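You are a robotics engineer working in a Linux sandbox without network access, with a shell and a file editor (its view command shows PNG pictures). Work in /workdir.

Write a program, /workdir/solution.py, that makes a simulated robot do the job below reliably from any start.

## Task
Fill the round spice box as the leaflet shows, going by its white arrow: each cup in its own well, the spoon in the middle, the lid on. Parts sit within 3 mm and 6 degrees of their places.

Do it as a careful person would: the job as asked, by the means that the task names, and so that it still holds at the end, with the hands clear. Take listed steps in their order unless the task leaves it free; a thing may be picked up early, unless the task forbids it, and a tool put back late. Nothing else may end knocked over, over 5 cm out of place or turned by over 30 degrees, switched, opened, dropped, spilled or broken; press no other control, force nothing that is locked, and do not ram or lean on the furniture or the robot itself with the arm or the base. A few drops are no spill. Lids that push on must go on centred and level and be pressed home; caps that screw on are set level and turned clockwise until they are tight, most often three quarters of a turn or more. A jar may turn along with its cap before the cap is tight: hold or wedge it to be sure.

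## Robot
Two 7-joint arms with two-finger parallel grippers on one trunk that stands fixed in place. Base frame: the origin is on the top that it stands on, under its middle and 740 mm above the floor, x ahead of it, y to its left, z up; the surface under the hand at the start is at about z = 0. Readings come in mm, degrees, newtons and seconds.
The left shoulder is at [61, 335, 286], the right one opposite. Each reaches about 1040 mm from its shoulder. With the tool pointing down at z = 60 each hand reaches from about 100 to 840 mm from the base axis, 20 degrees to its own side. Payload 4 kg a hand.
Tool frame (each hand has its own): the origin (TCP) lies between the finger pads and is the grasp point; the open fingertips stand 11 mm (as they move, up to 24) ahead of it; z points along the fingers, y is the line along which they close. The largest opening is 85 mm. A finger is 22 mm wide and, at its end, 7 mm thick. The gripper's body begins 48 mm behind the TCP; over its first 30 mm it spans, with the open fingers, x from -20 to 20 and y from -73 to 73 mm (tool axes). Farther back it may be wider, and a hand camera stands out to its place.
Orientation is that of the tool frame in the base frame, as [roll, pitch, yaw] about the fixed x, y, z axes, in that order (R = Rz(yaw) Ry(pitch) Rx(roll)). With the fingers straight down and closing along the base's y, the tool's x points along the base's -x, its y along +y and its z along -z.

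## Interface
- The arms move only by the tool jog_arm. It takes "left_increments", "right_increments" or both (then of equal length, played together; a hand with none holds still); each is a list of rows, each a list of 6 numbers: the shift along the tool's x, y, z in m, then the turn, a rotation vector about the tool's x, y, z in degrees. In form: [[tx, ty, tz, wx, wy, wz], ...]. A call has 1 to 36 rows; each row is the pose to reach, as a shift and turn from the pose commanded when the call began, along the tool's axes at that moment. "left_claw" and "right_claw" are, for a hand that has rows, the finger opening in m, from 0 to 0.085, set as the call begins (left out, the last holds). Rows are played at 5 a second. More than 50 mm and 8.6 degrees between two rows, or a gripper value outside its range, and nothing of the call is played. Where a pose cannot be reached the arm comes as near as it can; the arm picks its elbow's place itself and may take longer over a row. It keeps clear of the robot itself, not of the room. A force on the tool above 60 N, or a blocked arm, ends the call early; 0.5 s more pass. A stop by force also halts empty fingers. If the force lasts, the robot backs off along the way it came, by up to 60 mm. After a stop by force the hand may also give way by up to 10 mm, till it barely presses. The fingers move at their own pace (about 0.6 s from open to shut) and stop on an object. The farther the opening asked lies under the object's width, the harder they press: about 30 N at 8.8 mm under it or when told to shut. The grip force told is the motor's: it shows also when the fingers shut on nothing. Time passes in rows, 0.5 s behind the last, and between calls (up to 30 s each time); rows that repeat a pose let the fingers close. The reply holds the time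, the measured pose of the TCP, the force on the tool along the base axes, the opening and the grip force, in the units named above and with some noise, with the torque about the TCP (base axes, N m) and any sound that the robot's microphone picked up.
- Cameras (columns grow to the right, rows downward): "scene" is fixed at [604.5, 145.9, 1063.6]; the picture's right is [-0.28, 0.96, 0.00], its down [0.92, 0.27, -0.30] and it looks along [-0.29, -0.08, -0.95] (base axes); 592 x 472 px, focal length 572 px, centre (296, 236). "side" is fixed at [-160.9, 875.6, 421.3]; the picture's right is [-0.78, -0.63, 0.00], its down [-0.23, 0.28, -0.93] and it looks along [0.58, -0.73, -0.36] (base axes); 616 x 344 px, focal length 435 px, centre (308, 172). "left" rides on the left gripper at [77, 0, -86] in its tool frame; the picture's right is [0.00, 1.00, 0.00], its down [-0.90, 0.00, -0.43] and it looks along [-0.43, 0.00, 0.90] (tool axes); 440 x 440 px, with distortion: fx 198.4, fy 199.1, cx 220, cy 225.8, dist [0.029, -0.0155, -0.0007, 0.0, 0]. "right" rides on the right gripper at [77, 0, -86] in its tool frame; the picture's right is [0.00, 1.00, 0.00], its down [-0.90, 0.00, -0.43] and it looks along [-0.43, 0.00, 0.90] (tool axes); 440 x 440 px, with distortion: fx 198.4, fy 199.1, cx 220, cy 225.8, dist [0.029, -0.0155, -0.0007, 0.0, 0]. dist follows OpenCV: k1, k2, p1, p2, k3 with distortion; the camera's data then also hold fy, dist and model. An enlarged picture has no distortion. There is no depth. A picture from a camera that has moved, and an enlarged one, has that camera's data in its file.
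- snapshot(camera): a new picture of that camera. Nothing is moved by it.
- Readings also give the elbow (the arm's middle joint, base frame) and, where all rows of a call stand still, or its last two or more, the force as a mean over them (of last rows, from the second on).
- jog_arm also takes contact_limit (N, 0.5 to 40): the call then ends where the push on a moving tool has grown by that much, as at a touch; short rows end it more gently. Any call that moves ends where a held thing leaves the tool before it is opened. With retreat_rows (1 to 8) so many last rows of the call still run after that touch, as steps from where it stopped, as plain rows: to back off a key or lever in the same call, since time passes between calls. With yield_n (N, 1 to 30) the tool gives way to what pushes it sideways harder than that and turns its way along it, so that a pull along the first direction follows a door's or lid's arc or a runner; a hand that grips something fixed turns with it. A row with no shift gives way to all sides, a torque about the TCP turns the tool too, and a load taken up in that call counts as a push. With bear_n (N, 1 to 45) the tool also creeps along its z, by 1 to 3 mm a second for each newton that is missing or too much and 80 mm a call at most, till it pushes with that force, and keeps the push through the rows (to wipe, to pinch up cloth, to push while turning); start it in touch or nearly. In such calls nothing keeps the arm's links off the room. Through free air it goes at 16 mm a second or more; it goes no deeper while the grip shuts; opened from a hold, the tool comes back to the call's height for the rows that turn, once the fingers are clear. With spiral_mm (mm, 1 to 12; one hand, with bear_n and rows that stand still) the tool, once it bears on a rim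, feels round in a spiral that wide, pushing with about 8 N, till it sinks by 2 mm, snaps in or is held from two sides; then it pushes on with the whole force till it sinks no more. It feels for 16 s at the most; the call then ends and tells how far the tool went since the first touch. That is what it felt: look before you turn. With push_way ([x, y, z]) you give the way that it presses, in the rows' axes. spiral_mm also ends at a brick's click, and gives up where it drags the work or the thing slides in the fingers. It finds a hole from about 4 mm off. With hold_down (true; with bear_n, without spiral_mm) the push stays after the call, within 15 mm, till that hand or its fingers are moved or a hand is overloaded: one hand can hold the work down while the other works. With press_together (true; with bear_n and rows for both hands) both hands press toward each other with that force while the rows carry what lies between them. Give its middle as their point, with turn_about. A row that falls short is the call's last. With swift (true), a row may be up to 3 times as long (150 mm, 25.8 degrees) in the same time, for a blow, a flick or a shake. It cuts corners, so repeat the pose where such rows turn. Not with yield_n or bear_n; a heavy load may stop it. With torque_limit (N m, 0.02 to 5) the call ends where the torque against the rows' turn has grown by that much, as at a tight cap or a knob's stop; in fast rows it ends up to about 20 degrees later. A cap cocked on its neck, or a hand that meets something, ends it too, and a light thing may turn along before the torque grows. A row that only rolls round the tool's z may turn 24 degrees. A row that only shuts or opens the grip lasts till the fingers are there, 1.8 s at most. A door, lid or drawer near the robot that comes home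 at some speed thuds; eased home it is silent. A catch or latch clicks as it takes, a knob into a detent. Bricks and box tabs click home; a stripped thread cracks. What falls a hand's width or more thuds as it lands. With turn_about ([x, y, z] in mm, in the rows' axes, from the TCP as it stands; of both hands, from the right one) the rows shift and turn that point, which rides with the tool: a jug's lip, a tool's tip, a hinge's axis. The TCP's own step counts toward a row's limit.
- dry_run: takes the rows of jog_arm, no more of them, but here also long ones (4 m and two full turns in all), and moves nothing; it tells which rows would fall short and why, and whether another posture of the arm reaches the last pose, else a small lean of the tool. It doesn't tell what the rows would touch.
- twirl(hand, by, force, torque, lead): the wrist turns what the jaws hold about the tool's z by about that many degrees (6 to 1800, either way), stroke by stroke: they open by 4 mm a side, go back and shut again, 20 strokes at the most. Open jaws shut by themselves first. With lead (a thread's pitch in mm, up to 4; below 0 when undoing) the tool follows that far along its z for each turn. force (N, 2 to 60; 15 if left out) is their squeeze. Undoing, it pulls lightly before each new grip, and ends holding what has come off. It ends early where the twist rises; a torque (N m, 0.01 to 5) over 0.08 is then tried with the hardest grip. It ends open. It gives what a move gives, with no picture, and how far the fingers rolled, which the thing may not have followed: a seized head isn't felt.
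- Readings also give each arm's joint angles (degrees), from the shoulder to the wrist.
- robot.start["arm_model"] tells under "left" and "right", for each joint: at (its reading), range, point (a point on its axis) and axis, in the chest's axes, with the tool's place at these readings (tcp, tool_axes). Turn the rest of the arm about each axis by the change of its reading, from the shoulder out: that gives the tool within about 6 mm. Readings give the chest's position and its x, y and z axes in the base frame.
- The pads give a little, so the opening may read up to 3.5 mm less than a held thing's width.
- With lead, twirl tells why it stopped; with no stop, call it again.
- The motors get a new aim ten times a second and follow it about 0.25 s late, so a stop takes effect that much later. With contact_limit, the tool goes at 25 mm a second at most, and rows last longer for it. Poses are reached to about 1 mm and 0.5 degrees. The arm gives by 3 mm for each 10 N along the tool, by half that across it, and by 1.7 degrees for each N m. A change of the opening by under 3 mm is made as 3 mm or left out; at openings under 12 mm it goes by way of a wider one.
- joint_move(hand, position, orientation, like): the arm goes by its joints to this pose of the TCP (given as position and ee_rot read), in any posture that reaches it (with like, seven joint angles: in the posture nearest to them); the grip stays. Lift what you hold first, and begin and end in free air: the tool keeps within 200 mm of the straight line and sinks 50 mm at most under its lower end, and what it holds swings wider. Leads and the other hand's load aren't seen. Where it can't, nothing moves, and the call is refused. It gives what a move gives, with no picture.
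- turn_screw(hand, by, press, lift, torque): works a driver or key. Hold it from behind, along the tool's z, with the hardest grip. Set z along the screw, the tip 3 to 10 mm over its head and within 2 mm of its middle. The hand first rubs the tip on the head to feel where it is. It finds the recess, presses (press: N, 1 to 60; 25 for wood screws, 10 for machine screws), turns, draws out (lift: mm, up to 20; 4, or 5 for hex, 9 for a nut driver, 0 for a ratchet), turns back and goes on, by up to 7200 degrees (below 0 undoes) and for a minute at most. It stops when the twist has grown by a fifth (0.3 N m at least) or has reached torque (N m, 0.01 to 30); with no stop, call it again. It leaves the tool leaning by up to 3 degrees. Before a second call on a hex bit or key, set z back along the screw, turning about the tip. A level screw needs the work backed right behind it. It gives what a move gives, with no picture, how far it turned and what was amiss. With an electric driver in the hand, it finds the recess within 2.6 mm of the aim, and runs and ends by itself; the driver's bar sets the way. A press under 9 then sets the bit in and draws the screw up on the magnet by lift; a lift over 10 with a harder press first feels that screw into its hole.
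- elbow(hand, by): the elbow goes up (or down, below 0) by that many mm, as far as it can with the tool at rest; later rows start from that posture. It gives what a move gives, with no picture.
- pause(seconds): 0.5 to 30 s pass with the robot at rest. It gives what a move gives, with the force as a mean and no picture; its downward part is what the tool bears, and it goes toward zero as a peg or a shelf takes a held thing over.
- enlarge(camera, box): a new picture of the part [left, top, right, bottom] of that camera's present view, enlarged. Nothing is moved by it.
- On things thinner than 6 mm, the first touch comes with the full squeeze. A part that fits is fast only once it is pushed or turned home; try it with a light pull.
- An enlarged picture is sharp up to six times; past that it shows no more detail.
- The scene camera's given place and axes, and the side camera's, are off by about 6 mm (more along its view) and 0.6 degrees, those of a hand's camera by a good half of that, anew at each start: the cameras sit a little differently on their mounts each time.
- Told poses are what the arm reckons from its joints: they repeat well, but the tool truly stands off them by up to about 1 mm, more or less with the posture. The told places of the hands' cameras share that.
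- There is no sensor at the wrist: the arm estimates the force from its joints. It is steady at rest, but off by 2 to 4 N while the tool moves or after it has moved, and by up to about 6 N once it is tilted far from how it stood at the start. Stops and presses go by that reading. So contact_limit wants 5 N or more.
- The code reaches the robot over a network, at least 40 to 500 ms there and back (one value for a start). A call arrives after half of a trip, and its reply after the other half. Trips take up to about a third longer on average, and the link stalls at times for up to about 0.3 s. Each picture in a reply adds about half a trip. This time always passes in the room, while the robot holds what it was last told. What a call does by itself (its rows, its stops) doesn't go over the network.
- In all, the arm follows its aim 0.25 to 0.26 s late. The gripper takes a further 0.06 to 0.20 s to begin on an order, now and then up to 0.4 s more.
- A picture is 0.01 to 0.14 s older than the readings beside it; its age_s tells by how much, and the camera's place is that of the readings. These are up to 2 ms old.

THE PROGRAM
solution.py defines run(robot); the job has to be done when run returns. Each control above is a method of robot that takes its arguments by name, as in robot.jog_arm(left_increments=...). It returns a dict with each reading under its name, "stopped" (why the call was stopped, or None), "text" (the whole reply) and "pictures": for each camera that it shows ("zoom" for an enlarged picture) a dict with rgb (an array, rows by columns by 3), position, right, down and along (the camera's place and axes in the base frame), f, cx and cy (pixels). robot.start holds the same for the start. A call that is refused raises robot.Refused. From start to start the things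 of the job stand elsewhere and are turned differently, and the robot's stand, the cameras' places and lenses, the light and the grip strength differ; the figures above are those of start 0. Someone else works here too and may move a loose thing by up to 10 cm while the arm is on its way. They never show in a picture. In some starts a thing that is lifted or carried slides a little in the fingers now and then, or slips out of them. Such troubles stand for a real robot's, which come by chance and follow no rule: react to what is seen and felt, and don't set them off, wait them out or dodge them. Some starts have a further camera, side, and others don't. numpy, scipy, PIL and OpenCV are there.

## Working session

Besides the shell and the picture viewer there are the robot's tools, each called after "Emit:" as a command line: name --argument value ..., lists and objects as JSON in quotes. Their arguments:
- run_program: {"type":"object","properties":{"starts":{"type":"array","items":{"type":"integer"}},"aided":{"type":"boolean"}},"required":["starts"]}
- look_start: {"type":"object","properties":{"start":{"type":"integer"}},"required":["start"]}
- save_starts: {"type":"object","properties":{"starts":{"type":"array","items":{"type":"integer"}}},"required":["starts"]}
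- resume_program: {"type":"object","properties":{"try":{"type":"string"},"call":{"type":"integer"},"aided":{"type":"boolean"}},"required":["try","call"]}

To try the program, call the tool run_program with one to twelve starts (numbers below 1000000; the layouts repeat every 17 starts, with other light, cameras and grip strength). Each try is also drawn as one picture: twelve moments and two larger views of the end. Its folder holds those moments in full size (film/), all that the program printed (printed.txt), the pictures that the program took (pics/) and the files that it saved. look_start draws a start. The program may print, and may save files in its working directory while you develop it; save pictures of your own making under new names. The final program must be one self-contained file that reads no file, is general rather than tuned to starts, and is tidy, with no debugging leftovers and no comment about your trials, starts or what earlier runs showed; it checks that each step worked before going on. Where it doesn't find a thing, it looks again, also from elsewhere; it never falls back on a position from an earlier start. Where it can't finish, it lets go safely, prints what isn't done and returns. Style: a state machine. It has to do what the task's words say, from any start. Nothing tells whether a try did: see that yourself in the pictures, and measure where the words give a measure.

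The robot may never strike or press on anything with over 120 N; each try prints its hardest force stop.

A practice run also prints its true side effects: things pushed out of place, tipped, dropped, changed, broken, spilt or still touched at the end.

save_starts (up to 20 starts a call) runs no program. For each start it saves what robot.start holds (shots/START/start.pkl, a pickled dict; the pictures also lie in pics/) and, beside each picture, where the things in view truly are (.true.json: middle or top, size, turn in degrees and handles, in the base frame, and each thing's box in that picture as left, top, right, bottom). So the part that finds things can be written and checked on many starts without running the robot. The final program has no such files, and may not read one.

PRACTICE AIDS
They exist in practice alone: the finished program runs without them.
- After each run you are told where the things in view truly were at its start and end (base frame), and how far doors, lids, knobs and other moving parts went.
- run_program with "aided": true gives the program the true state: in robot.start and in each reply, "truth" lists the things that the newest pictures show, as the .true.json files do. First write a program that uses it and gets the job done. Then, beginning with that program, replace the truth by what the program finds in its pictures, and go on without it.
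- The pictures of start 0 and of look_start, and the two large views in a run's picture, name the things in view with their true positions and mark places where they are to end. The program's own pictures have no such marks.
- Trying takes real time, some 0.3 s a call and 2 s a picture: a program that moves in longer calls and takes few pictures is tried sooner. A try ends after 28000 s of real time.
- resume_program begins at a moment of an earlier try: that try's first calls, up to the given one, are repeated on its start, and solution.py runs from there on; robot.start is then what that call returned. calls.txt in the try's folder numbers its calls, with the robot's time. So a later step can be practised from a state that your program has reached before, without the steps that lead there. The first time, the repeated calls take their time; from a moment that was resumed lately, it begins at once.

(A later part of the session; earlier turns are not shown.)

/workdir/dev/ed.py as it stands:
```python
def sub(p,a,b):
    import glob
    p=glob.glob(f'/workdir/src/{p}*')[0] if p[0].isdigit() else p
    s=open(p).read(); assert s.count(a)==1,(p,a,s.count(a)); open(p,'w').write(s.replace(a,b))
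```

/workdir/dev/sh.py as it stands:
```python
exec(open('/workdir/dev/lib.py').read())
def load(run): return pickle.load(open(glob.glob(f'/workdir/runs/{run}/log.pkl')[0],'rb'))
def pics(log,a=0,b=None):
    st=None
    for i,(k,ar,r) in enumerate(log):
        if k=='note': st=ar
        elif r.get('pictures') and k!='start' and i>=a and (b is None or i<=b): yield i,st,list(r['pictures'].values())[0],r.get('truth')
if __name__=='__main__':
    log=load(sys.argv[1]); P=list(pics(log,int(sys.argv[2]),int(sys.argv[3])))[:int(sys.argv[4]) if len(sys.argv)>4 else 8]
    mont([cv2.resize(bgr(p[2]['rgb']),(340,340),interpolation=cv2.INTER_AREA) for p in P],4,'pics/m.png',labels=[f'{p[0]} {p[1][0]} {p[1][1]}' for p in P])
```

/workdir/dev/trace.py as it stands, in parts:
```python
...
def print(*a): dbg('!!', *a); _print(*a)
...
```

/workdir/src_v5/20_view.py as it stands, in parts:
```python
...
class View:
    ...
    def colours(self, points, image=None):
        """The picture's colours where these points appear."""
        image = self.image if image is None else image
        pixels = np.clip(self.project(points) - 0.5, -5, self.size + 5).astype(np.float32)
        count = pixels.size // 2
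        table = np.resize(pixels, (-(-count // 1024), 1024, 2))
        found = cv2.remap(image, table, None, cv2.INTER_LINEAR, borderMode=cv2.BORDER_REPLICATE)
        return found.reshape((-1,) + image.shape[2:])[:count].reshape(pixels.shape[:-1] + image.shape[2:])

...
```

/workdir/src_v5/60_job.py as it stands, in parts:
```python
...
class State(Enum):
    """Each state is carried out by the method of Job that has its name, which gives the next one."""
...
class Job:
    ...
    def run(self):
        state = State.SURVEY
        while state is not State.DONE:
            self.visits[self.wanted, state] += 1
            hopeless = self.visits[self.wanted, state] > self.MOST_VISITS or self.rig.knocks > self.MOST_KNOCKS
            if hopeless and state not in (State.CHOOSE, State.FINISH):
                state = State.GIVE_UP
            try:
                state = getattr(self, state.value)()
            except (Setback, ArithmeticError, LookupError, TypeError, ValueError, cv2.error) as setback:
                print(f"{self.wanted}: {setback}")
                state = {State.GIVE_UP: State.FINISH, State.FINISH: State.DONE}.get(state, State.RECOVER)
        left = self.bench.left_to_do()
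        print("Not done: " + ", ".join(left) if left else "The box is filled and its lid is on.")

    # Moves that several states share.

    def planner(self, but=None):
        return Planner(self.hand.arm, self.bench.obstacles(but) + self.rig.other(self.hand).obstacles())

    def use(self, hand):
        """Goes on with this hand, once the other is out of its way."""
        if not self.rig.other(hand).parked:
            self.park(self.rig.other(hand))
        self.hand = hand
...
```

```bash
cd /workdir; cat dev/trace.py; cat dev/t_129b.py; cat dev/ed.py; cat dev/lib.py; cat dev/rp.py
```

```text
# ---- development wrapper
import pickle, sys, time, traceback
np.set_printoptions(precision=1, suppress=True, linewidth=200)
LOG = []
OUT = open('out.txt', 'w')
_print = print
def dbg(*a): _print(*a, file=OUT, flush=True)
def print(*a): dbg('!!', *a); _print(*a)
class Recorder:
    def __init__(self, robot):
        self._r = robot; self.start = robot.start; self.Refused = robot.Refused
        LOG.append(('start', {}, robot.start))
    def __getattr__(self, name):
        def f(**k):
            r = getattr(self._r, name)(**k)
            LOG.append((name, k, r))
            if name in ('jog_arm', 'joint_move') and r['stopped'] and 'as much as was asked' not in r['stopped']: dbg('   #', len(LOG)-1, name, 'stopped:', r['stopped'])
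            return r
        return f
globals().update({f'SPOON_END{i}': k for i, k in enumerate(SPOON_BY_ENDS)})
globals().update({f'SPOON_TIP{i}': k for i, k in enumerate(SPOON_BY_TIPS)})
KINDS = [k for k, v in list(globals().items()) if isinstance(v, Kind)]
def traced(state):
    f = getattr(Job, state.value, None)
    if f is None: return
    def g(self):
        t = time.process_time(); n = len(LOG)
        b = copy(self.bench); b.rig = None
        extra = {k: v for k, v in pickle.loads(pickle.dumps({**b.__dict__, 'loose': {}})).items()} if state in (State.APPROACH, State.CARRY, State.SET_DOWN) else {}
        pack = lambda p: p and (p.name, [k for k in KINDS if globals()[k] is p.kind][0], p.foot, p.yaw, p.pitch, p.share)
        LOG.append(('note', (state.value, self.wanted, self.hand and self.hand.name, dict(readings=self.rig.readings, box=self.bench.box,
                    loose={k: (p.foot, p.yaw) for k, p in self.bench.loose.items()}, mounts={k: h.camera.mount for k, h in self.rig.hands.items()}, table=self.bench.table, bench=extra,
                    parts=[pack(p) for p in self.bench.loose.values()], held=pack(self.held), grip=self.grip, shunned=list(self.shunned))), {}))
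        try: return f(self)
        except Setback: raise
        except Exception:
            dbg('!! EXC', traceback.format_exc()[-700:]); raise
        finally:
            x = ''
            if state is State.APPROACH and self.pick: x = f'{self.pick.grasp} lean {self.pick.lean:.0f} {[k for k in KINDS if globals()[k] is self.pick.part.kind][0]} crowd {self.pick.crowding:.0f} cost {self.pick.cost:.0f}'
            if state is State.INSPECT and self.wanted in self.bench.loose: p = self.bench.loose[self.wanted]; x = f'{p.foot} yaw {p.yaw:.0f} pitch {p.pitch:.0f}'
            if state is State.SCAN and self.wanted in self.bench.loose: p = self.bench.loose[self.wanted]; x = f'middle {p.middle} yaw {p.yaw:.0f} pitch {p.pitch:.0f}'
            if state is State.SEAT: x = f'{min([np.array(r[self.hand.name + "_position"]) for k, a, r in LOG[n:] if k == "jog_arm"], key=lambda p: p[2]) - self.seat_pose[:3]} w {self.hand.width}'
            if state is State.SURVEY: x = f'wells {self.bench.wells} missing {[n for n in self.bench.left_to_do() if n not in self.bench.loose]}'
            if state is State.CALIBRATE: x = f'{np.round(self.hand.camera.mount, 2).tolist()} {self.bench.box[0]}'
            if state is not State.CHOOSE: dbg(f'{n} t={self.rig.readings["clock"]:.0f} cpu={time.process_time()-t:.1f} {self.wanted} {state.value} {x}')
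    setattr(Job, state.value, g)
for s in State: traced(s)
_fit = fit_body
def fit_body(view, shape, origin, axes, *a, **k):
    o, ax, q = _fit(view, shape, origin, axes, *a, **k)
    who = sys._getframe(1).f_code.co_name
    if who == 'centre' or (who == 'measure' and a[1][0] == 4) or (who == 'fit_box' and sys._getframe(2).f_code.co_name == 'track_box'):
        dbg(f'      {who} at {o} d={o-origin} rot={Rotation.from_matrix(ax @ axes.T).as_rotvec(degrees=True)} share={q:.2f}')
    return o, ax, q
_held = measure_held
def measure_held(view, part, frame):
    o, ax = _held(view, part, frame); dbg(f'      held at {o} d={(o-part.foot)@frame} rot={Rotation.from_matrix(ax @ part.axes.T).as_rotvec(degrees=True)@frame}'); return o, ax
_ftc, _open = find_bare_cup, openness
def find_bare_cup(*a):
    p = _ftc(*a); dbg(f'      toppled {p.middle} yaw {p.yaw:.0f} pitch {p.pitch:.0f} share {p.share:.2f}'); return p
def openness(v, p, *a):
    q = _open(v, p, *a); dbg(f'      openness yaw {p.yaw:.0f}: {q:.2f}'); return q
def run(robot):
    try:
        if 'inject' in globals(): inject()
        Job(Recorder(robot)).run()
    except Exception:
        print(traceback.format_exc()[-900:])
    finally: pickle.dump(LOG, open('log.pkl', 'wb'))
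exec(open('/workdir/dev/rp.py').read())
import json,os
np.set_printoptions(precision=0,suppress=True)
run='038_start129'
log=load('039_start129')
i=[i for i,(k,a,r) in enumerate(log) if k=='note' and a[0]=='approach' and a[1]=='clove'][0]
j=job_at(log,i); b=j.bench; b.loose.pop('clove'); b.seated.append('clove')
print({k:p.foot for k,p in b.loose.items()})
j.rig.hands['right'].camera.remount(np.zeros(6))
def survey(hand,picture):
    if not hand: return Survey(picture,np.zeros(6),(),MAST_BALLS)
    v=View(picture); axes=v.told_axes@hand.camera.told_axes.T; pos=v.told_position-axes@hand.camera.told_position
    return Survey(picture,hand.camera.mount,gripper_blocks(pos,axes,85),[placed(x,pos,axes) for x in hand_parts(85)[:5]]+MAST_BALLS)
j.rig.survey=survey
for f in sorted(os.listdir(f'runs/{run}/pics')):
    n,c=f.split('.')[0].split('_')
    if not f.endswith('png') or c=='zoom' or not 100<int(n)<170: continue
    d=json.load(open(f'runs/{run}/pics/{f[:-3]}json')); d['rgb']=cv2.cvtColor(cv2.imread(f'runs/{run}/pics/{f}'),cv2.COLOR_BGR2RGB)
    if int(n)==115: j.rig.hands['right'].camera.remount(np.array([-0.16,-0.45,8.16,0.3,-0.09,-0.04]))
    old={k:p.foot for k,p in b.loose.items()}
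    b.look(j.rig.hands.get(c),None,d)
    print(f,{k:p.foot for k,p in b.loose.items() if k not in old or length(p.foot-old[k])>15},b.box[0],len(b.clutter))
def sub(p,a,b):
    import glob
    p=glob.glob(f'/workdir/src/{p}*')[0] if p[0].isdigit() else p
    s=open(p).read(); assert s.count(a)==1,(p,a,s.count(a)); open(p,'w').write(s.replace(a,b))
import glob,pickle,json,sys,os
for f in sorted(glob.glob('/workdir/src/*.py')): exec(compile(open(f).read(),f,'exec'))
sys.path.insert(0,'/workdir/dev')
from mont import mont
np.set_printoptions(precision=2,suppress=True,linewidth=200)
def start(s): return pickle.load(open(f'/workdir/shots/{s}/start.pkl','rb'))
def truth(s):
    T={}
    for c in ('scene','left','right','side'):
        try:
            for t in json.load(open(f'/workdir/shots/{s}/pics/000_{c}.true.json'))['things']: T.setdefault(t['name'],t)
        except FileNotFoundError: pass
    return T
def loadpic(path):
    d=json.load(open(path[:-4]+'.json')); d['rgb']=cv2.imread(path)[...,::-1].copy(); return d
def bgr(im,g=1.0): return np.clip(255*(np.clip(im,0,255)/255.)**g,0,255).astype(np.uint8)[...,::-1].copy()
def shots(run):
    log=pickle.load(open(glob.glob(f'/workdir/runs/{run}*/log.pkl')[0],'rb')); out=[]
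    for i,(k,a,r) in enumerate(log):
        if k=='note' and i+1<len(log) and log[i+1][2].get('pictures'): out.append((a[0],a[1],a[2],list(log[i+1][2]['pictures'].values())[0],log[i+1][2].get('truth')))
    return log,out
exec(open('/workdir/dev/sh.py').read().split("if __name__")[0])
import time
class Fake:
    Refused=Exception
    def __init__(s,st): s.start=st
def replay(log,a=0,b=10**6):
    """yields (index, state note, view, truth, rig) for each picture"""
    rig=Rig(Fake(log[0][2])); st=None
    if a==0:
        for c in ('scene','left','right'): yield 0,None,rig.survey(rig.hands.get(c),log[0][2]['pictures'][c]),log[0][2].get('truth'),rig
    for i,(k,ar,r) in enumerate(log):
        if k=='note': st=ar
        elif k!='start':
            if 'left_position' in r: rig.readings=r
            if a<=i<=b and k in('snapshot','enlarge'):
                h=rig.hands.get(ar['camera'])
                if h and len(st)>3: h.camera.remount(st[3]['mounts'][h.name])
                yield i,st,(rig.survey(h,r['pictures'][ar['camera']]) if k=='snapshot' else View(r['pictures']['zoom'],h.camera.mount if h else np.zeros(6),h.gripper() if h else ())),r.get('truth'),rig
def job_at(log,i):
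    """rebuilds the Job as it was at note i"""
    st=log[i][1]; d=st[3]; j=Job(Fake(log[0][2])); j.rig.readings=d['readings']
    for n,h in j.rig.hands.items(): h.camera.remount(d['mounts'][n]); h.aim=(h.position,h.axes); h.parked=True
    j.bench.__dict__.update({k:v for k,v in d['bench'].items() if k!='rig'})
    un=lambda p: p and Part(p[0],globals()[p[1]],*p[2:])
    j.bench.loose={p[0]:un(p) for p in d['parts']}; j.held=un(d['held']); j.grip=d['grip']; j.shunned=d['shunned']; j.wanted=st[1]; j.hand=j.rig.hands[st[2]]
    return j
```

View /workdir/runs/042_start142/pics/085_right.png

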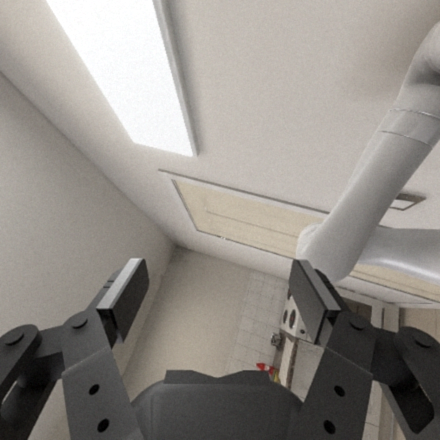

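```bash
cd /workdir; cat runs/042_start142/pics/085_right.json; sed -n 110,440p src/24_find.py; tail -8 runs/042_start142/calls.txt
```

```text
{"position": [106.3, 40.6, 821.0], "right": [0.1781, 0.2531, -0.951], "down": [-0.8829, -0.3856, -0.2679], "along": [-0.4345, 0.8873, 0.1547], "f": 198.4, "cx": 220.0, "cy": 225.8, "fy": 199.1, "dist": [0.029, -0.0155, -0.0007, 0.0, 0], "model": "radial", "age_s": 0.041}    best = max((fit_body([view], shape, origin, turn_z(yaw) @ axes, sigmas / 6, reaches[-1:], obstacles, least=least)
                for yaw in range(45, 360, 45)), key=lambda fit: fit[2])
    return best if share and best[2] > share + 0.12 else (origin, axes, share)


def find_box(view, filled, obstacles, known):
    """The box's pose and the share of it found, or None. A known pose is kept unless another is clearly better."""
    points, tones, seen = view.from_above(BOX_TOP - 4)
    wood = likeness(tones, WOOD, (0.6, 0.2, 0.25)) * seen
    score = (disc_mean(wood, 105) / np.maximum(disc_mean(seen, 105), 0.45)
             - 2 * disc_mean(wood, 132, 120) / np.maximum(disc_mean(seen, 132, 120), 0.3))
    yaws, guesses = np.arange(0.0, 360.0, 4.0), []
    arrow = np.array([(26, -6, 0), (26, 6, 0), (31, 0, 0), (38, 0, 0)]) @ transposed(turn_z(yaws))
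    shifts = np.array([(x, y, 0) for x in (-5, 0, 5) for y in (-5, 0, 5)])
    for _, centre in peaks(score, points, 2, 0.2):
        spots = at_height(centre, BOX_TOP) + shifts[:, None, None] + arrow
        white = likeness(view.colours(spots, view.tones), (0.55, 0.17, 0.1), (0.45, 0.12, 0.15)).mean(-1)
        white *= view.shows(spots, 15).all(-1)
        if white.max() > 0.3:
            yaw = yaws[ndimage.gaussian_filter1d(white.max(0), 2, mode="wrap").argmax()]
            guesses.append((at_height(centre, 0), turn_z(yaw)))
    fits = [fit_box(view, filled, *guess, np.array([15, 15, 8, 0, 0, 8]), (12, 8, 6, 4, 3), obstacles, 130)
            for guess in guesses + [known] * bool(known and guesses)]
    return max(fits, key=lambda fit: fit[2] + 0.12 * bool(known and fit is fits[-1]), default=None)


def white_discs(tones):
    """How much each cell looks like the middle of an even, pale disc that darkens toward its rim all round."""
    light = np.ascontiguousarray(tones[..., 0])
    smooth = cv2.blur(light, (3, 3))
    inside = disc_mean(smooth, 13)
    rim = np.min([all_round(light, radius, 16) for radius in (20, 21.5, 23, 24.5)], 0)
    drop = np.sort(np.minimum(all_round(smooth, 14, 16), inside) - rim, 0)[:8]
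    even = np.exp(-0.5 * (disc_mean(smooth ** 2, 13) - inside ** 2) / 0.06 ** 2)
    return np.clip(drop / 0.1, 0, 1).mean(0) * even * disc_mean(likeness(tones, SPICES[WHITE], (0.5, 0.1, 0.14)), 15)


def find_cups(view, spices, z):
    """Likely cups of these spices, standing at about this height, as (score, part)."""
    points, tones, seen = view.from_above(z + CUP_HEIGHT - 1)
    inside = disc_mean(tones, 15)
    contrast = np.max([np.abs(all_round(tones, radius) - inside) @ np.float32([1, 2, 2])
                       for radius in (22, 24.5, 27)], 0)
    bounded = np.clip(np.sort(contrast, 0)[1] / 0.25, 0, 1)
    found = []
    for spice in spices:
        if spice == WHITE:
            score = np.maximum(white_discs(tones), 0) ** 1.5
        else:
            like = likeness(tones, SPICES[spice])
            filled = np.sort(all_round(like, 16.5), 0)[2]
            spilling = np.sort(all_round(like * likeness(tones, inside, (0.12, 0.08, 0.1)), 25.5), 0)[6:].mean(0)
            score = np.sqrt(np.maximum(disc_mean(like, 15) * filled, 0)) * bounded * (1 - spilling)
        score *= disc_mean(seen, 22) > 0.7
        found += [(value, Part(spice, CUP, at_height(point, z))) for value, point in peaks(score, points, 4, LIKELY)]
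    return found


def find_spoons(view, z):
    """Likely spoons, lying at about this height, as (score, part)."""
    points, tones, seen = view.from_above(z + BOWL[2])
    gold = likeness(tones, GOLD, (0.6, 0.15, 0.3)) * seen
    yaws = np.arange(0.0, 360.0, 5.0)
    results = []
    for value, bowl in peaks(disc_mean(gold, 10) - 2 * disc_mean(gold, 21, 15), points, 5, 0.15):
        lanes = np.array([[(-x, y, 3) for x in np.linspace(25, 62, 8)] for y in (0, -12, 12)])
        spots = bowl + lanes @ transposed(turn_z(yaws))[:, None]
        tan = likeness(view.colours(spots, view.tones), HANDLE, (0.45, 0.12, 0.15)).mean(-1)
        handle = ndimage.gaussian_filter1d(tan[:, 0] - tan[:, 1:].mean(1), 1, mode="wrap")
        yaw = yaws[handle.argmax()]
        results.append((1.2 * np.sqrt(value * max(handle.max(), 0)),
                        Part("spoon", SPOON, bowl - turn_z(yaw) @ BOWL, yaw)))
    return results


def find_lids(view, z):
    """Likely lids, lying at about this height, as (score, part): a wooden knob with nothing like it nearby."""
    points, tones, seen = view.from_above(z + LID_HEIGHT - 6)
    knob = likeness(tones, KNOB, (0.5, 0.18, 0.22)) * seen
    score = disc_mean(knob, 11) - 2 * disc_mean(knob, 34, 22)
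    return [(value, Part("lid", LID, at_height(point, z))) for value, point in peaks(score, points, 4, LIKELY)]


def find_parts(view, names, z=None):
    """Likely parts of these names as (score, part), at their usual heights or all at the height z."""
    spices = [name for name in names if name in SPICES]
    found = find_cups(view, spices, TRAY_FLOOR / 2 if z is None else z) if spices else []
    found += find_spoons(view, SPOON_REST if z is None else z) if "spoon" in names else []
    found += find_lids(view, z or 0.0) if "lid" in names else []
    fitted = []
    for score, part in found:
        if score > LIKELY:
            foot, axes, share = fit_body([view], shape_of(part), part.foot, turn_z(part.yaw),
                                         np.array([6, 6, 2, 0, 0, 6]), (6, 4, 3, 2))
            fitted.append((score * min(1.0, share / 0.25), replace(part, foot=foot, yaw=bearing(axes[:, 0]))))
    return fitted


def spice_of(view, part, table_tone):
    """The spice that a close view shows in a cup."""
    tones = tones_of(view.colours(part.top + circle(10, 12, -2.0)[0] @ part.axes.T)) - table_tone
    return max(SPICES, key=lambda spice: likeness(np.median(tones, 0), SPICES[spice], (0.7, 0.15, 0.2)))


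def measure(views, part, obstacles, tipped=False):
    """A part as close views show it near where it is thought to be; with `tipped`, at other tilts and heights too."""
    guesses, sigmas = [(part.foot, part.axes)], np.array([5, 5, 6, 2, 2, 5])
    if tipped:
        ray = (views[0].position - part.top) / (views[0].position - part.top)[2]
        tilts = [np.eye(3)] + [turn(heading(yaw), tilt) for tilt in part.kind.tilts for yaw in range(0, 360, 45)]
        guesses = [(part.top + rise * ray - part.kind.height * (tilt @ part.axes)[:, 2], tilt @ part.axes)
                   for tilt in tilts for rise in (-12, 0, 14)]
        sigmas = np.array([10, 10, 12, 12, 12, 12])
    fits = [fit_body(views, shape_of(part), *guess, sigmas, (9, 6, 4, 3, 2)[not tipped:], obstacles)
            for guess in guesses]
    foot, axes, _ = max(fits, key=lambda fit: fit[2])
    foot, axes, share = fit_body(views, shape_of(part), foot, axes, sigmas, (4, 3, 2, 1.5, 1), obstacles)
    return replace(part.posed(foot, axes), share=share)


def measure_held(view, part, frame):
    """The foot and axes of a part between the pads, where it can only slide and tip in the x-z plane of this frame."""
    def fit(foot, axes):
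        sigmas = np.array([3, 0.7, 4, 1, 6, 1])
        return fit_body([view], shape_of(part), foot, axes, sigmas, (6, 4, 3, 2, 1.5, 1), frame=frame)

    best = fit(*fit(part.foot, part.axes)[:2])
    slides = [(shift, 0, 0, 0, tip, 0) for shift in (0, 5, -5) for tip in (0, 7, -7) if shift or tip]
    for slide in np.array(slides + [(0, 0, -4, 0, 0, 0)], float) if best[2] < 0.88 else ():
        other = fit(*fit(*moved(part.foot, part.axes, frame, slide))[:2])
        best = other if other[2] > best[2] + (0.12 if slide[2] else 0.05) else best
    return best[:2] if best[2] > part.kind.least_share else (part.foot, part.axes)


class EdgeMap:
    """How clearly an edge runs within a few millimetres of each pixel of a view, for each of eight directions."""

    def __init__(self, view, point):
        self.view, self.maps = view, []
        blur = max(0.75 / view.grain(point), 0.7)
        light = cv2.GaussianBlur(np.log(view.image.mean(-1) + 12), (0, 0), blur)
        slopes = blur * np.stack(np.gradient(light)[::-1], -1)
        for x, y, _ in heading(np.arange(8) * 22.5):
            clarity = np.float32(np.clip((np.abs(slopes @ (y, -x)) - 1.5 * np.abs(slopes @ (x, y))) / 0.04, 0, 1))
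            clarity = cv2.dilate(clarity, np.ones((int(4 * blur) | 1,) * 2, np.uint8))
            self.maps.append(cv2.GaussianBlur(clarity, (0, 0), 1.3 * blur))
        self.maps = np.pad(self.maps, ((0, 0), (1, 1), (1, 1)), constant_values=0.3)

    def at(self, pixels, angles):
        columns, rows = np.moveaxis(np.clip(pixels + 1, 0, self.view.size + 1).astype(int), -1, 0)
        return self.maps[np.round(angles / 22.5).astype(int) % 8, rows, columns]

    def round_blobs(self, middles):
        """How well edges enclose each point, at about the size of a cup."""
        angles = np.arange(16)[:, None] * 22.5
        rings = (heading(angles) * np.array([17, 21, 25, 29])[:, None])[..., :2]
        offsets = rings / self.view.grain(middles)[:, None, None, None]
        return self.at(self.view.project(middles)[:, None, None] + offsets, angles + 90).max(-1).mean(-1)

    def along(self, points, tangents):
        pixels = self.view.project(points)
        return self.at(pixels, bearing(self.view.project(points + tangents) - pixels))

    def cups(self, middles, axes):
        """How well edges follow the outline of a cup with these axes round each point."""
        feet = middles - CUP_HEIGHT / 2 * axes[:, 2]
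        points, tangents, seen = cup_edges((self.view.position - feet) @ axes, 12)
        return (self.along(feet[:, None] + points @ axes.T, tangents @ axes.T) * seen).sum(1) / seen.sum(1)


def find_bare_cup(views, spice, middles, table_tone, obstacles):
    """A cup at any tilt with its middle near one of these points, by its edges in several views."""
    maps, promise = [EdgeMap(view, middles.mean(0)) for view in views], 0
    for view, edges in zip(views, maps):
        tones = tones_of(view.colours(middles[:, None] + circle(11, 8)[0] @ view.axes.T)) - table_tone
        coloured = np.maximum(likeness(tones, STEEL, (9, 0.1, 0.2)), likeness(tones, SPICES[spice], (9, 0.1, 0.2)))
        promise = promise + edges.round_blobs(middles) * (0.4 + 0.6 * coloured.mean(1))
    middles = middles[np.argsort(-promise)[:1200]]
    tilts = [turn_z(yaw) @ turn_y(pitch) for pitch, step in ((0, 360), (22, 45), (45, 30), (68, 22.5), (90, 15))
             for yaw in np.arange(0.0, 360.0 - 180 * (pitch == 90), step)]
    scores, fits = np.array([sum(edges.cups(middles, axes) for edges in maps) for axes in tilts]), []
    for _ in range(12):
        tilt, index = np.unravel_index(scores.argmax(), scores.shape)
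        alike = np.abs(np.array(tilts)[..., 2] @ tilts[tilt][:, 2]) > 0.85
        scores[np.ix_(alike, length(middles - middles[index]) < 14)] = 0
        fits.append(fit_body(views, bare_cup_shape, middles[index] - CUP_HEIGHT / 2 * tilts[tilt][:, 2], tilts[tilt],
                             np.array([6, 6, 6, 12, 12, 12]), (6, 5, 4, 3, 2, 1.5), obstacles))
    foot, axes, share = max(fits, key=lambda fit: fit[2])
    return Part(spice, CUP, foot, share=share).posed(foot, axes)


def best_confirmed(views, name, kind, poses, scores, obstacles):
    """Fits a part from the few best of many rated poses (foot, yaw, pitch) and gives the best fit."""
    fits = []
    for _ in range(6):
        pose = poses[scores.argmax()]
        scores = np.where(length(poses - pose) < 16, 0, scores)
        fits.append(fit_body(views, shape_of(Part(name, kind, pose[:3])), pose[:3], turn_z(pose[3]) @ turn_y(pose[4]),
                             np.array([6, 6, 6, 12, 12, 12]), (6, 5, 4, 3, 2, 1.5), obstacles))
    foot, axes, share = max(fits, key=lambda fit: fit[2])
    return Part(name, kind, foot, share=share).posed(foot, axes)


def find_fallen_lid(views, spots, box_origin):
    """The lid over one of these spots, level or with one side up on the box, by its edges in several views."""
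    poses = np.concatenate([np.column_stack([spots + LID_RADIUS * np.sin(np.radians(pitch)) * UP,
                                             bearing(spots - box_origin), np.full(len(spots), pitch)])
                            for pitch in (0, 4, 10, 13)])
    rows, axes = lid_shape(UP)[60:180:3], transposed(turn_z(poses[:, 3]) @ turn_y(poses[:, 4]))
    points, tangents = poses[:, None, :3] + rows[:, :3] @ axes, rows[:, 10:] @ axes
    scores = sum(EdgeMap(view, spots.mean(0)).along(points, tangents).mean(1) for view in views)
    return best_confirmed(views, "lid", LID, poses, scores, ())


def find_fallen_spoon(views, spots, table_tone, obstacles):
    """The spoon at any tilt over these spots: where several views agree on its bowl, and from there on its handle."""
    def agreement(points, tone, spread):
        return np.mean([view.colours(points, np.float32(likeness(tones_of(view.image) - table_tone, tone, spread)))
                        for view in views], 0)

    bowls = (spots[:, None] + np.arange(8, 66, 4)[:, None] * UP).reshape(-1, 3)
    gold = agreement(bowls[:, None] + np.concatenate([circle(6, 6)[0], circle(18, 6)[0]]), GOLD, (0.6, 0.15, 0.3))
    gold = gold[:, :6].mean(1) - 0.7 * gold[:, 6:].mean(1)
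    order = np.argsort(-gold)[:150]
    index, yaws, pitches = (each.ravel() for each in np.meshgrid(order, np.arange(0, 360, 10), np.arange(-60, 61, 10)))
    axes = turn_z(yaws) @ turn_y(pitches)
    feet = bowls[index] - axes @ BOWL
    handle = np.array([(x, y, 6) for x in (-35, -22, -9, 3) for y in (-3, 3)])
    tan = agreement(feet[:, None] + handle @ transposed(axes), HANDLE, (0.45, 0.12, 0.15)).mean(1)
    spoon = best_confirmed(views, "spoon", SPOON, np.column_stack([feet, yaws, pitches]), gold[index] * tan, obstacles)
    return spoon if spoon.share > SPOON.least_share else spoon.recast(SPOON_ASKEW)


def judged(views, spoon):
    """A fallen spoon, marked as askew if its outline shows badly, or as face down if its bowl's floor is on top."""
    sigmas = np.array([2, 2, 3, 4, 4, 3])
    up, down = (fit_body(views, bowl_shape(*bowl), spoon.foot, spoon.axes, sigmas, (2, 1.5, 1, 1))[2]
                for bowl in (BOWL_UP, BOWL_DOWN))
    return spoon.recast(SPOON_ASKEW if spoon.share < 0.7 else SPOON_TO_TURN if down > up + 0.06 else spoon.kind)


def openness(views, part, table_tone, obstacles):
    """How much a cup's top end looks like its spice (toward 1) or like bare steel (toward -1); 0 if it is unseen."""
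    face = part.top + np.concatenate([circle(radius, 12)[0] for radius in (6, 12, 17)]) @ part.axes.T
    tones = [tones_of(view.colours(face[~hidden(view, face, obstacles)])) for view in views
             if (view.position - part.top) @ part.axes[:, 2] > 0.2 * length(view.position - part.top)
             and not hidden(view, face, obstacles).all()]
    if not tones:
        return 0.0
    tones = np.concatenate(tones) - table_tone
    spice, steel = np.array(SPICES[part.name]) - (0.4, 0, 0), np.array(STEEL)
    way = (spice - steel) * (0.15, 1, 1)
    return float(np.clip(np.median(2 * (tones - steel) @ way / ((spice - steel) @ way) - 1), -1, 1))


def find_clutter(view):
    """Places where something stands that is neither table nor bare metal."""
    points, tones, seen = view.from_above(CUP_HEIGHT)
    warm = seen & (tones[..., 1] + tones[..., 2] > 0.3)
    uneven = disc_mean(tones[..., 2] ** 2, 15) - disc_mean(tones[..., 2], 15) ** 2 > 0.04 ** 2
    return points[::12, ::12][disc_mean(warm & uneven, 25)[::12, ::12] > 0.6]


def sheet_axes(yaw):
    """The axes of a leaflet that leans back toward this bearing."""
    return turn_z(yaw - 90) @ turn((1, 0, 0), SHEET_SLOPE)


def find_leaflet(view):
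    """The pose of the leaflet and how well its print and edges fit, or None."""
    dark = np.concatenate([circle(radius, 7, centre=np.array(centre))[0] for centre, radius in DARK_DISCS])
    paper = np.array([(x, y, 0) for x in (-200, -97, 50, 192) for y in (10, 30, 112)]
                     + [(-200, 150, 0), (-105, 235, 0), (0, 235, 0)])
    front = np.array([(x, -25, 0) for x in np.linspace(-100, 190, 6)])
    paper_like = likeness(view.tones, (0.4, 0.16, 0.06), (0.4, 0.08, 0.12))
    dark_like = likeness(view.tones, (-0.45, 0.38, 0.28), (0.45, 0.25, 0.3)) * (1 - paper_like)
    maps = [cv2.GaussianBlur(np.float32(like), (0, 0), 1.5) for like in (dark_like, paper_like, table_like(view.tones))]

    def scores(feet, yaw):
        spots = [dark @ sheet_axes(yaw).T, paper @ sheet_axes(yaw).T, front @ turn_z(yaw - 90).T]
        total = 1.0
        for offsets, like in zip(spots, maps):
            points = feet[:, None] + offsets
            seen = view.clear(points)
            total = total * (view.colours(points, like) * seen).sum(1) / np.maximum(seen.sum(1), 0.55 * len(offsets))
        return total * ((view.position - feet) @ sheet_axes(yaw)[:, 2] > 30)

    points, seen = view.grid(0.0, 16.0)
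    feet = points.reshape(-1, 3)
    feet = feet[(length(feet) > 200) & (feet[:, 0] > 0) & view.shows(feet, -60)]
    tries = [(feet[np.abs(wrapped(bearing(feet) - yaw)) < 55], yaw) for yaw in np.arange(-90.0, 91.0, 6.0)]
    tries = [(scores(feet, yaw), feet, yaw) for feet, yaw in tries if len(feet)]
    if not tries:
        return None
    score, feet, yaw = max(tries, key=lambda attempt: attempt[0].max())
    origin, axes, share = fit_body([view], sheet_shape, feet[score.argmax()], sheet_axes(yaw),
                                   np.array([20, 20, 5, 0, 0, 5]), (20, 14, 10, 6, 4))
    return origin, axes, share * min(1.0, score.max() / 0.2)


def read_panel(view, origin, axes):
    """From the leaflet's last panel: the spice of each well and the spoon's turn from the arrow, or None."""
    origin, axes, share = fit_body([view], panel_shape, origin, axes, np.array([20, 20, 8, 0, 0, 0]),
                                   (20, 12, 8, 5, 3, 2), frame=axes)
    if share < 0.6 or not view.clear(origin + circle(PANEL_RADIUS - 5, 12, centre=PANEL)[0] @ axes.T).all():
        return None

    def tones_at(distance, angles, radius):
        patch = np.concatenate([circle(radius, 8)[0], circle(radius / 2, 4)[0]])
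        spots = PANEL + distance * PANEL_RADIUS / BOX_RADIUS * heading(angles)[:, None] + patch
        return np.median(view.colours(origin + spots @ axes.T, view.tones), 1)

    yaws, sides = np.arange(0.0, 360.0, 45.0), np.array([-90.0, 90.0])
    arrow = yaws[(tones_at(31, yaws, 2) @ (1, -1, -1)).argmax()]
    yellows = tones_at(BOWL[0], arrow + sides, 3)[:, 2]
    dots, spices = ((tones - tones.mean(0)) / tones.std(0)
                    for tones in (tones_at(WELL_RING, arrow + WELL_ANGLES, 5), np.array(list(SPICES.values()))))
    unlikeness = length(dots[:, None] - spices)
    wells, matches = linear_sum_assignment(unlikeness)
    misfits = unlikeness[wells, matches]
    swaps = unlikeness[:, matches] + unlikeness[:, matches].T - misfits - misfits[:, None]
    if misfits.max() > 1.4 or swaps[np.triu_indices(8, 1)].min() < 0.3 or np.ptp(yellows) < 0.04:
        return None
    return [list(SPICES)[match] for match in matches], sides[yellows.argmax()]
81 179.8 s snapshot
82 180.2 s snapshot
83 180.5 s snapshot
84 180.8 s snapshot
85 181.2 s snapshot
86 184.3 s joint_move
87 187.1 s joint_move
88 189.8 s joint_move
```

```bash
cd /workdir; cp -r src src_v6; export OMP_NUM_THREADS=1; cat > /tmp/e.py <<'E'
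exec(open('/workdir/dev/ed.py').read())
sub('20', """        table = np.resize(pixels, (-(-count // 1024), 1024, 2))
""", """        table = np.resize(pixels, (count // 1024 + 1, 1024, 2))
""")
sub('60', """                state = {State.GIVE_UP: State.FINISH, State.FINISH: State.DONE}.get(state, State.RECOVER)
""", """                state = self.after_setback(state)
""")
sub('60', """    # Moves that several states share.
""", """    def after_setback(self, state):
        if state is State.RECOVER and not self.held:
            return State.CHOOSE
        return {State.GIVE_UP: State.FINISH, State.FINISH: State.DONE}.get(state, State.RECOVER)

    # Moves that several states share.
""")
E
python /tmp/e.py; python - <<'E'
import numpy as np
print(np.resize(np.zeros((0,2),np.float32),(1,1024,2)).shape, np.resize(np.zeros((0,2),np.float32),(1,1024,2)).dtype)
E
cat src/13_parts.py src/22_fit.py; ls runs | tail -30
```

```text
(1, 1024, 2) float32


# ---------------------------------------------------------------- the parts as loads

def ring_of_balls(radius, z, count, size):
    return np.column_stack([(radius - size) * heading(np.arange(count) * 360.0 / count) + z * UP, np.full(count, size)])


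@dataclass(eq=False)
class Kind:
    """How a kind of part is held and carried."""
    height: float
    width: float         # between the pads
    opening: float       # of the fingers on the way down to it
    release: float       # of the fingers when letting go
    overlap: float       # how far the fingertips reach below its top
    hover: float         # distance from which the hand looks before it takes it
    carry_height: float  # of its underside
    entry: float         # height over its place from which it is lowered by feel
    press: float         # force that seats it
    slack: float         # how near to its place it has to seem, to be surely in it
    least_share: float   # of its outline that close views have to show
    sure_share: float    # of its outline that makes a second view needless
    leans: tuple         # of the tool, to be tried in turn
    tilts: tuple         # at which it is sought if it does not stand level
    balls: np.ndarray
    grip_x: float = 0.0
    round: bool = True
    makeshift: bool = False   # held so, it has to be set down and grasped anew
    rest_height: float = 0.0  # of its foot when it is set down
    rest_lean: float = 0.0    # of the tool, if it is to tip the part over as it sets it down
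    sequel: "Kind" = None     # the hold that needs room where it is set down

    def grip(self, lean):
        """The point between the pads, in the part's own frame, for a tool that leans this much from the part's axis."""
        lowest = 8 * np.cos(np.radians(lean)) + 11 * np.sin(np.radians(abs(lean)))
        return np.array([self.grip_x, 0.0, self.height - self.overlap + lowest])

    def load(self, lean):
        """The part as balls in the tool frame."""
        axes = tool_axes(0.0, lean)
        return placed(self.balls, (finger_tip(self.width) - 8) * UP - self.grip(lean)[2] * UP @ axes, axes.T)


MOST_LEAN = 62  # of the tool, when it sets a part down
CUP = Kind(CUP_HEIGHT, 48, 66, 58, 18, 70, 54, 16, 8, 6.0, 0.5, 0.7, (0, 12, 22, 32, 42, 52, 62), (22, 45),
           np.concatenate([ring_of_balls(CUP_RADIUS, z, 6, 8) for z in (8, 24)]))
CUP_BY_ENDS = replace(CUP, height=2 * CUP_RADIUS, width=CUP_HEIGHT, opening=46, release=44, overlap=11,
                      leans=(0, 15, -15, 30, -30, 45, -45), round=False, makeshift=True, sequel=CUP,
                      balls=placed(CUP.balls, np.array([0, CUP_HEIGHT / 2, CUP_RADIUS]), turn((1, 0, 0), 90)))
CUP_BY_FOOT = replace(CUP, makeshift=True)
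SPOON = Kind(SPOON_HEIGHT, 12, 28, 22, 8, 70, 54, 12, 8, 2.5, 0.5, 0.75, (0, 12, 22), (15,),
             np.array([(x, 0, 8, 10) for x in np.linspace(-50, 50, 6)]), grip_x=-12.0, round=False)
SPOON_TO_TURN = replace(SPOON, release=56, carry_height=95, leans=(62, 52), makeshift=True, rest_height=30.0,
                        rest_lean=-50.0)
SPOON_ASKEW = replace(SPOON, opening=21, overlap=6, least_share=0.3, makeshift=True, sequel=SPOON_TO_TURN)
SPOON_BY_TIPS = [replace(SPOON_ASKEW, grip_x=x) for x in (-12.0, 2.0, -31.0, -42.0)]
SPOON_BY_ENDS = [replace(SPOON, width=80, opening=85, release=85, overlap=9, leans=(0,), grip_x=x, makeshift=True,
                         rest_height=9.0, rest_lean=35.0, balls=placed(SPOON.balls, 0 * UP, turn_z(90)))
                 for x in (0.0, 6.0, -6.0)]
LID = Kind(LID_HEIGHT, 26, 54, 48, 14, 80, 56, 34, 20, 3.0, 0.25, 0.5, (0, 12, 22), (6, 13),
           np.concatenate([ring_of_balls(LID_RADIUS, z, 24, 8) for z in (8, 34)] + [ring_of_balls(60, 8, 6, 8)]))


@dataclass(eq=False)
class Part:
    """A part, or the place where it is to go. The foot is the middle of its underside."""
    name: str
    kind: Kind
    foot: np.ndarray
    yaw: float = 0.0
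    pitch: float = 0.0  # by which it is tipped toward its yaw
    share: float = 0.0  # of its outline that close views have confirmed

    @property
    def axes(self):
        return turn_z(self.yaw) @ turn_y(self.pitch)

    @property
    def top(self):
        return self.foot + self.kind.height * self.axes[:, 2]

    @property
    def middle(self):
        return (self.foot + self.top) / 2

    @property
    def toppled(self):
        """Whether it is a cup that does not stand on its foot."""
        return self.name in SPICES and (self.pitch > 55 or self.kind.makeshift)

    @property
    def placeable(self):
        return not self.toppled and not self.kind.makeshift

    @property
    def opening(self):
        """A cup that has fallen often lies close to other things, so the fingers go down to it less wide."""
        return self.kind.opening - 9 * (self.kind is CUP and self.pitch != 0)

    def posed(self, foot, axes):
        """This part at a measured pose. A slight tilt, and any roll of the spoon, is left out."""
        if self.kind.round:
            yaw, pitch = bearing(axes[:, 2]), np.degrees(np.arccos(np.clip(axes[2, 2], -1, 1)))
        else:
            yaw, pitch = bearing(axes[:, 0]), -np.degrees(np.arcsin(axes[2, 0]))
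        part = replace(self, yaw=yaw, pitch=pitch * (abs(pitch) > 5))
        return replace(part, foot=foot + self.kind.height * (axes - part.axes)[:, 2])

    def reversed(self):
        """This part, end for end."""
        return replace(self, foot=self.top, yaw=self.yaw + 180, pitch=180 - self.pitch)

    def holds(self):
        """The ways to hold it, the best first. The others serve where it lies hemmed in."""
        if self.name == "spoon":
            by_ends = SPOON_BY_ENDS * bool(abs(self.pitch) < 16)
            return by_ends + SPOON_BY_TIPS if self.kind is SPOON_ASKEW else [self.kind] + SPOON_BY_TIPS + by_ends
        return [self.kind] + ([] if self.pitch < 70 else [CUP_BY_ENDS if self.pitch < 110 else CUP_BY_FOOT])

    def recast(self, kind):
        """This part, held in another way. Held by its ends or its foot, it is a load with axes of its own."""
        if (kind in SPOON_BY_ENDS) != (self.kind in SPOON_BY_ENDS):
            return Part(self.name, kind, self.foot, self.yaw + (90 if kind in SPOON_BY_ENDS else -90))
        if kind is self.kind or self.name not in SPICES:
            return replace(self, kind=kind)
        if CUP_BY_FOOT in (kind, self.kind):
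            return replace(self.reversed(), kind=kind)
        if kind is CUP_BY_ENDS:
            return Part(self.name, kind, self.middle - CUP_RADIUS * UP, self.yaw + 90)
        return Part(self.name, kind, self.middle - CUP_HEIGHT / 2 * heading(self.yaw - 90), self.yaw - 90, 90.0)

    def settled(self):
        """This part as it comes to rest once it is let go on the table."""
        part = self.recast({"spoon": SPOON, "lid": LID}.get(self.name, CUP))
        pitch = 90.0 * round(part.pitch / 90) * (part.kind is CUP)
        foot = at_height(part.foot, {0: 0, 90: CUP_RADIUS, 180: CUP_HEIGHT}[pitch])
        return replace(part, foot=foot, pitch=pitch) if part.pitch else part

    def leans(self):
        """The tool's leans from the part's axis, in the order in which they are tried."""
        if self.toppled and self.kind is CUP:
            return [self.pitch + lean for lean in (-28, -14, 0, -38) if self.pitch + lean < 168]
        return (*self.kind.leans, abs(self.pitch)) if self.name == "spoon" and abs(self.pitch) > 25 else self.kind.leans

    def skew(self, yaws):
        """The angle at which the pads meet the part's sides, at these yaws of the tool."""
        return np.degrees(np.arcsin(np.abs(np.sin(np.radians(self.pitch)) * np.sin(np.radians(yaws - self.yaw)))))

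    def grasp_yaws(self):
        yaws = self.yaw + np.arange(0.0, 360.0, 10.0 if self.kind.round else 180.0)
        return yaws[self.skew(yaws) < 11.5]

    def grasps(self, yaws, lean):
        """The tool's poses for holding the part, at these yaws and at this lean from the part's axis."""
        leans = lean - np.degrees(np.arctan2(heading(yaws) @ self.axes[:, 2], self.axes[2, 2]))
        pads = self.foot + self.axes @ self.kind.grip(lean)
        tcp = pads - (finger_tip(self.kind.width) - 8) * tool_axes(yaws, leans)[..., 2]
        return np.column_stack([tcp, yaws, leans])

    def lifts(self, yaws, lean, backward):
        """Corners of the ways up to carrying height, straight up or back along the tool.

        There the part is turned upright, or so nearly that it will fall back on its foot; failing that, onto its side.
        """
        grasps, grip = self.grasps(yaws, lean), self.kind.grip(lean)
        foot = self.foot + (self.axes - turn_z(self.yaw)) @ grip
        rise = max(self.kind.carry_height - foot[2], 14.0) + 6 * (self.pitch != 0)
        along = pose_axes(grasps)[..., 2]
        way = 12 * UP + (rise - 12) * (along / along[..., 2:] if backward else UP + 0 * along)
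        level = replace(self, foot=foot, pitch=0.0).grasps(yaws, min(lean - 90 * (lean > MOST_LEAN + 40), MOST_LEAN))
        return np.stack([grasps, shifted(grasps, 12 * UP + 0 * along), shifted(grasps, way), shifted(level, way)], -2)

    def obstacles(self):
        top = self.top[2]
        if self.kind is CUP:
            return [drum(self.middle, self.axes[:, 2], CUP_RADIUS + 1, CUP_HEIGHT)]
        if self.kind is LID:
            return [column(self.foot, LID_RADIUS + 2, self.foot[2] + LID_SKIRT),
                    column(self.foot, KNOB_RADIUS + 2, top)]
        return [block(at_height(self.foot, 0), turn_z(self.yaw), (42, 8, top)),
                column(self.foot + self.axes @ BOWL, BOWL_RADIUS + 1, top)]


@dataclass(eq=False)
class Pick:
    """A planned grasp."""
    part: Part
    lean: float
    joints: np.ndarray
    hover: np.ndarray
    grasp: np.ndarray
    backward: bool
    crowding: float  # of the hand on its way down
    cost: float

    @property
    def roomy(self):
        return self.crowding < 35


# ---------------------------------------------------------------- fitting outlines to edges

BRIGHTER, DARKER = (1 / 3, 1 / 3, 1 / 3), (-1 / 3, -1 / 3, -1 / 3)
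OFF_WOOD, OFF_YELLOW, OFF_GOLD = (-0.3, 0.8, 0.3), (-0.4, -0.6, 0.7), (-0.4, -0.6, 0.3)
STEP, LINE, EITHER_STEP = range(3)


def outline(points, normals, change, sort=STEP, tangents=None):
    """Rows of point, outward normal, the change in log colour sought along it, the sort of edge, and its tangent."""
    tangents = np.cross(normals, UP) if tangents is None else tangents
    changes, sorts = np.broadcast_to(change, points.shape), np.full(len(points), sort)
    return np.column_stack([points, normals, changes, sorts, tangents])


def circle(radius, count, z=0.0, centre=0.0):
    """Points on a level circle, and their outward normals."""
    normals = heading(np.arange(count) * 360.0 / count)
    return centre + radius * normals + z * UP, normals


def polygon(corners, spacing, z, inset=2.5):
    """Points along a level, counter-clockwise polygon, short of its corners, and their outward normals."""
    corners = np.column_stack([corners, np.full(len(corners), z)])
    points, normals = [], []
    for start, end in zip(corners, np.roll(corners, -1, 0)):
        side = length(end - start)
        steps = np.linspace(inset, side - inset, int(side / spacing) + 1)[:, None]
        points.append(start + steps * (end - start) / side)
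        normals.append(np.cross(end - start, UP) / side + 0 * steps)
    return np.concatenate(points), np.concatenate(normals)


def silhouette(rings, count, eye):
    """The outermost points, as the eye sees them, of a turned body given by rings (radius, z)."""
    normals = circle(1, count)[1]
    points = np.array([radius * normals + z * UP for radius, z in rings])
    ground = eye + (points - eye) * eye[2] / (eye[2] - points[..., 2:])
    return points[(ground * normals).sum(-1).argmax(0), np.arange(count)], normals


def find_edges(view, points, normals, tangents, rows, reach):
    """How far along its normal the edge of each outline point lies, preferring near ones, and its strength."""
    step = max(0.4 * float(np.median(view.grain(points))), reach / 24)
    offsets = np.arange(-int(reach / step) - 5, int(reach / step) + 6) * step
    spots = (points[:, None, None] + offsets[:, None, None] * normals[:, None, None]
             + np.linspace(-2.5, 2.5, 3)[:, None] * step * tangents[:, None, None])
    colours = view.colours(spots).mean(2) + 12
    signal = (colours / colours.mean(1, keepdims=True) * rows[:, None, 6:9]).sum(-1)
    slope = 7 * ndimage.gaussian_filter1d(signal, 2.0, axis=1, order=1, mode="nearest")
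    ridge = 3 * (ndimage.gaussian_filter1d(signal, 1.5, mode="nearest")
                 - ndimage.gaussian_filter1d(signal, 4.0, mode="nearest"))
    response = np.choose(rows[:, 9:10].astype(int), [slope, ridge, np.abs(slope)])
    peaks = (response[:, 1:-1] >= response[:, :-2]) & (response[:, 1:-1] > response[:, 2:])
    score = response[:, 1:-1] * peaks * np.exp(-0.5 * (offsets[1:-1] / reach) ** 2) * (np.abs(offsets[1:-1]) <= reach)
    index, best = np.arange(len(points)), score.argmax(1) + 1
    before, top, after = (response[index, best + k] for k in (-1, 0, 1))
    fraction = np.clip(0.5 * (before - after) / np.minimum(before - 2 * top + after, -1e-9), -1, 1)
    return offsets[best] + fraction * step, np.where(score.max(1) > 0, top, 0.0)


def hidden(view, points, obstacles):
    """Which points lie outside the picture or behind an obstacle."""
    samples = points[:, None] + np.linspace(0.025, 0.85, 26)[:, None] * (view.position - points)[:, None]
    behind = [(distance_to(obstacle, samples) < 0).any(1) for obstacle in (*view.blocking, *obstacles)]
    return np.any(behind + [~view.shows(points)], axis=0)


class Sighting:
    """The edges of a body that one view shows near where the body is thought to be."""

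    def __init__(self, view, shape, origin, axes, reach, obstacles):
        rows = shape((view.position - origin) @ axes)
        rows = rows[~hidden(view, origin + rows[:, :3] @ axes.T, obstacles)]
        self.view, self.points, self.tangents, self.weights = view, rows[:, :3], rows[:, 10:], np.zeros(len(rows))
        self.pixels = np.zeros((0, 2))
        if len(rows):
            points, normals = origin + self.points @ axes.T, rows[:, 3:6] @ axes.T
            offsets, strength = find_edges(view, points, normals, self.tangents @ axes.T, rows, reach)
            self.pixels = view.project(points + offsets[:, None] * normals)
            self.weights = np.clip(strength / 0.2, 0, 1)
        self.rays = view.rays(self.pixels) @ view.axes if len(rows) else np.zeros((0, 3))

    def errors(self, origin, axes):
        """Millimetres by which the edges miss the outline of a body at this pose."""
        eye, rays = (self.view.position - origin) @ axes, self.rays @ self.view.axes.T @ axes
        planes = np.cross(self.tangents, rays)
        return ((self.points - eye) * planes).sum(-1) / length(planes)


def robust_fit(errors_of, weights, start, prior, sigmas, scale):
    """Reweighted least squares that ignores errors far beyond `scale` and keeps near the prior."""
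    values = np.array(start, float)
    for _ in range(4):
        errors = errors_of(values)
        slopes = np.array([errors_of(values + 0.01 * unit) - errors for unit in np.eye(len(values))]) * 100
        trust = weights / (1 + (errors / scale) ** 2) ** 2 / (3 * scale) ** 2
        values -= np.linalg.solve((slopes * trust) @ slopes.T + np.diag(sigmas ** -2.0),
                                  (slopes * trust) @ errors + (values - prior) / sigmas ** 2)
    return values


def moved(origin, axes, frame, change):
    """A pose after a shift along, and a turn about, the axes of a frame."""
    return origin + frame @ change[:3], Rotation.from_rotvec(frame @ change[3:], degrees=True).as_matrix() @ axes


def fit_body(views, shape, origin, axes, sigmas, reaches, obstacles=(), frame=np.eye(3), least=12):
    """Refines a body's pose by its edges, and gives the share found of its outline if `least` points are in view."""
    change, sigmas = np.zeros(6), np.maximum(sigmas, 1e-3)

    def errors_of(values):
        pose = moved(origin, axes, frame, values)
        return np.concatenate([seen.errors(*pose) for seen in sightings])

    for reach in reaches:
        sightings = [Sighting(view, shape, *moved(origin, axes, frame, change), reach, obstacles) for view in views]
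        weights = np.concatenate([seen.weights for seen in sightings])
        if len(weights) < least * len(views):
            return origin, axes, 0.0
        change = robust_fit(errors_of, weights, change, 0.0, sigmas, reach / 2.5)
    close = np.abs(errors_of(change)) < 0.3 + 0.4 * views[0].grain(origin)
    return *moved(origin, axes, frame, change), float(np.mean(close & (weights > 0.25)))


def calibrate(views, shape, origin, axes, obstacles):
    """From several views of the box: the camera's mount, the box's pose, and the least share that a view confirms."""
    values = np.zeros(9)
    sigmas = np.array([4, 4, 8, 0.4, 0.4, 0.4, 30, 30, 10.0])

    def pose(values):
        for view in views:
            view.remount(values[:6])
        return origin + [values[6], values[7], 0], turn_z(values[8]) @ axes

    fits = [fit_body([view], shape, origin, axes, np.array([20, 20, 10, 1, 1, 6]), (14, 10, 7, 5, 3, 2), obstacles)
            for view in views]
    sightings = [Sighting(view, shape, *fit[:2], 1.5, obstacles) for view, fit in zip(views, fits)]
    weights = np.concatenate([seen.weights for seen in sightings])
    for scale in (20, 5, 1.5, 0.6):
        values = robust_fit(lambda values: np.concatenate([seen.errors(*pose(values)) for seen in sightings]),
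                            weights, values, 0.0, sigmas, scale)
    shares = [fit_body([view], shape, *pose(values), np.array([1, 1, 1, 0, 0, 1]), (1.5,), obstacles)[2]
              for view in views]
    return values[:6], *pose(values), min(shares)
038_start135
038_start136
038_start137
039_start129
040_start400
040_start401
040_start402
040_start403
040_start404
040_start405
040_start406
040_start407
040_start408
040_start409
040_start410
040_start411
041_start412
041_start414
042_start138
042_start139
042_start140
042_start141
042_start142
042_start143
042_start144
042_start145
042_start146
042_start147
042_start148
042_start149
```

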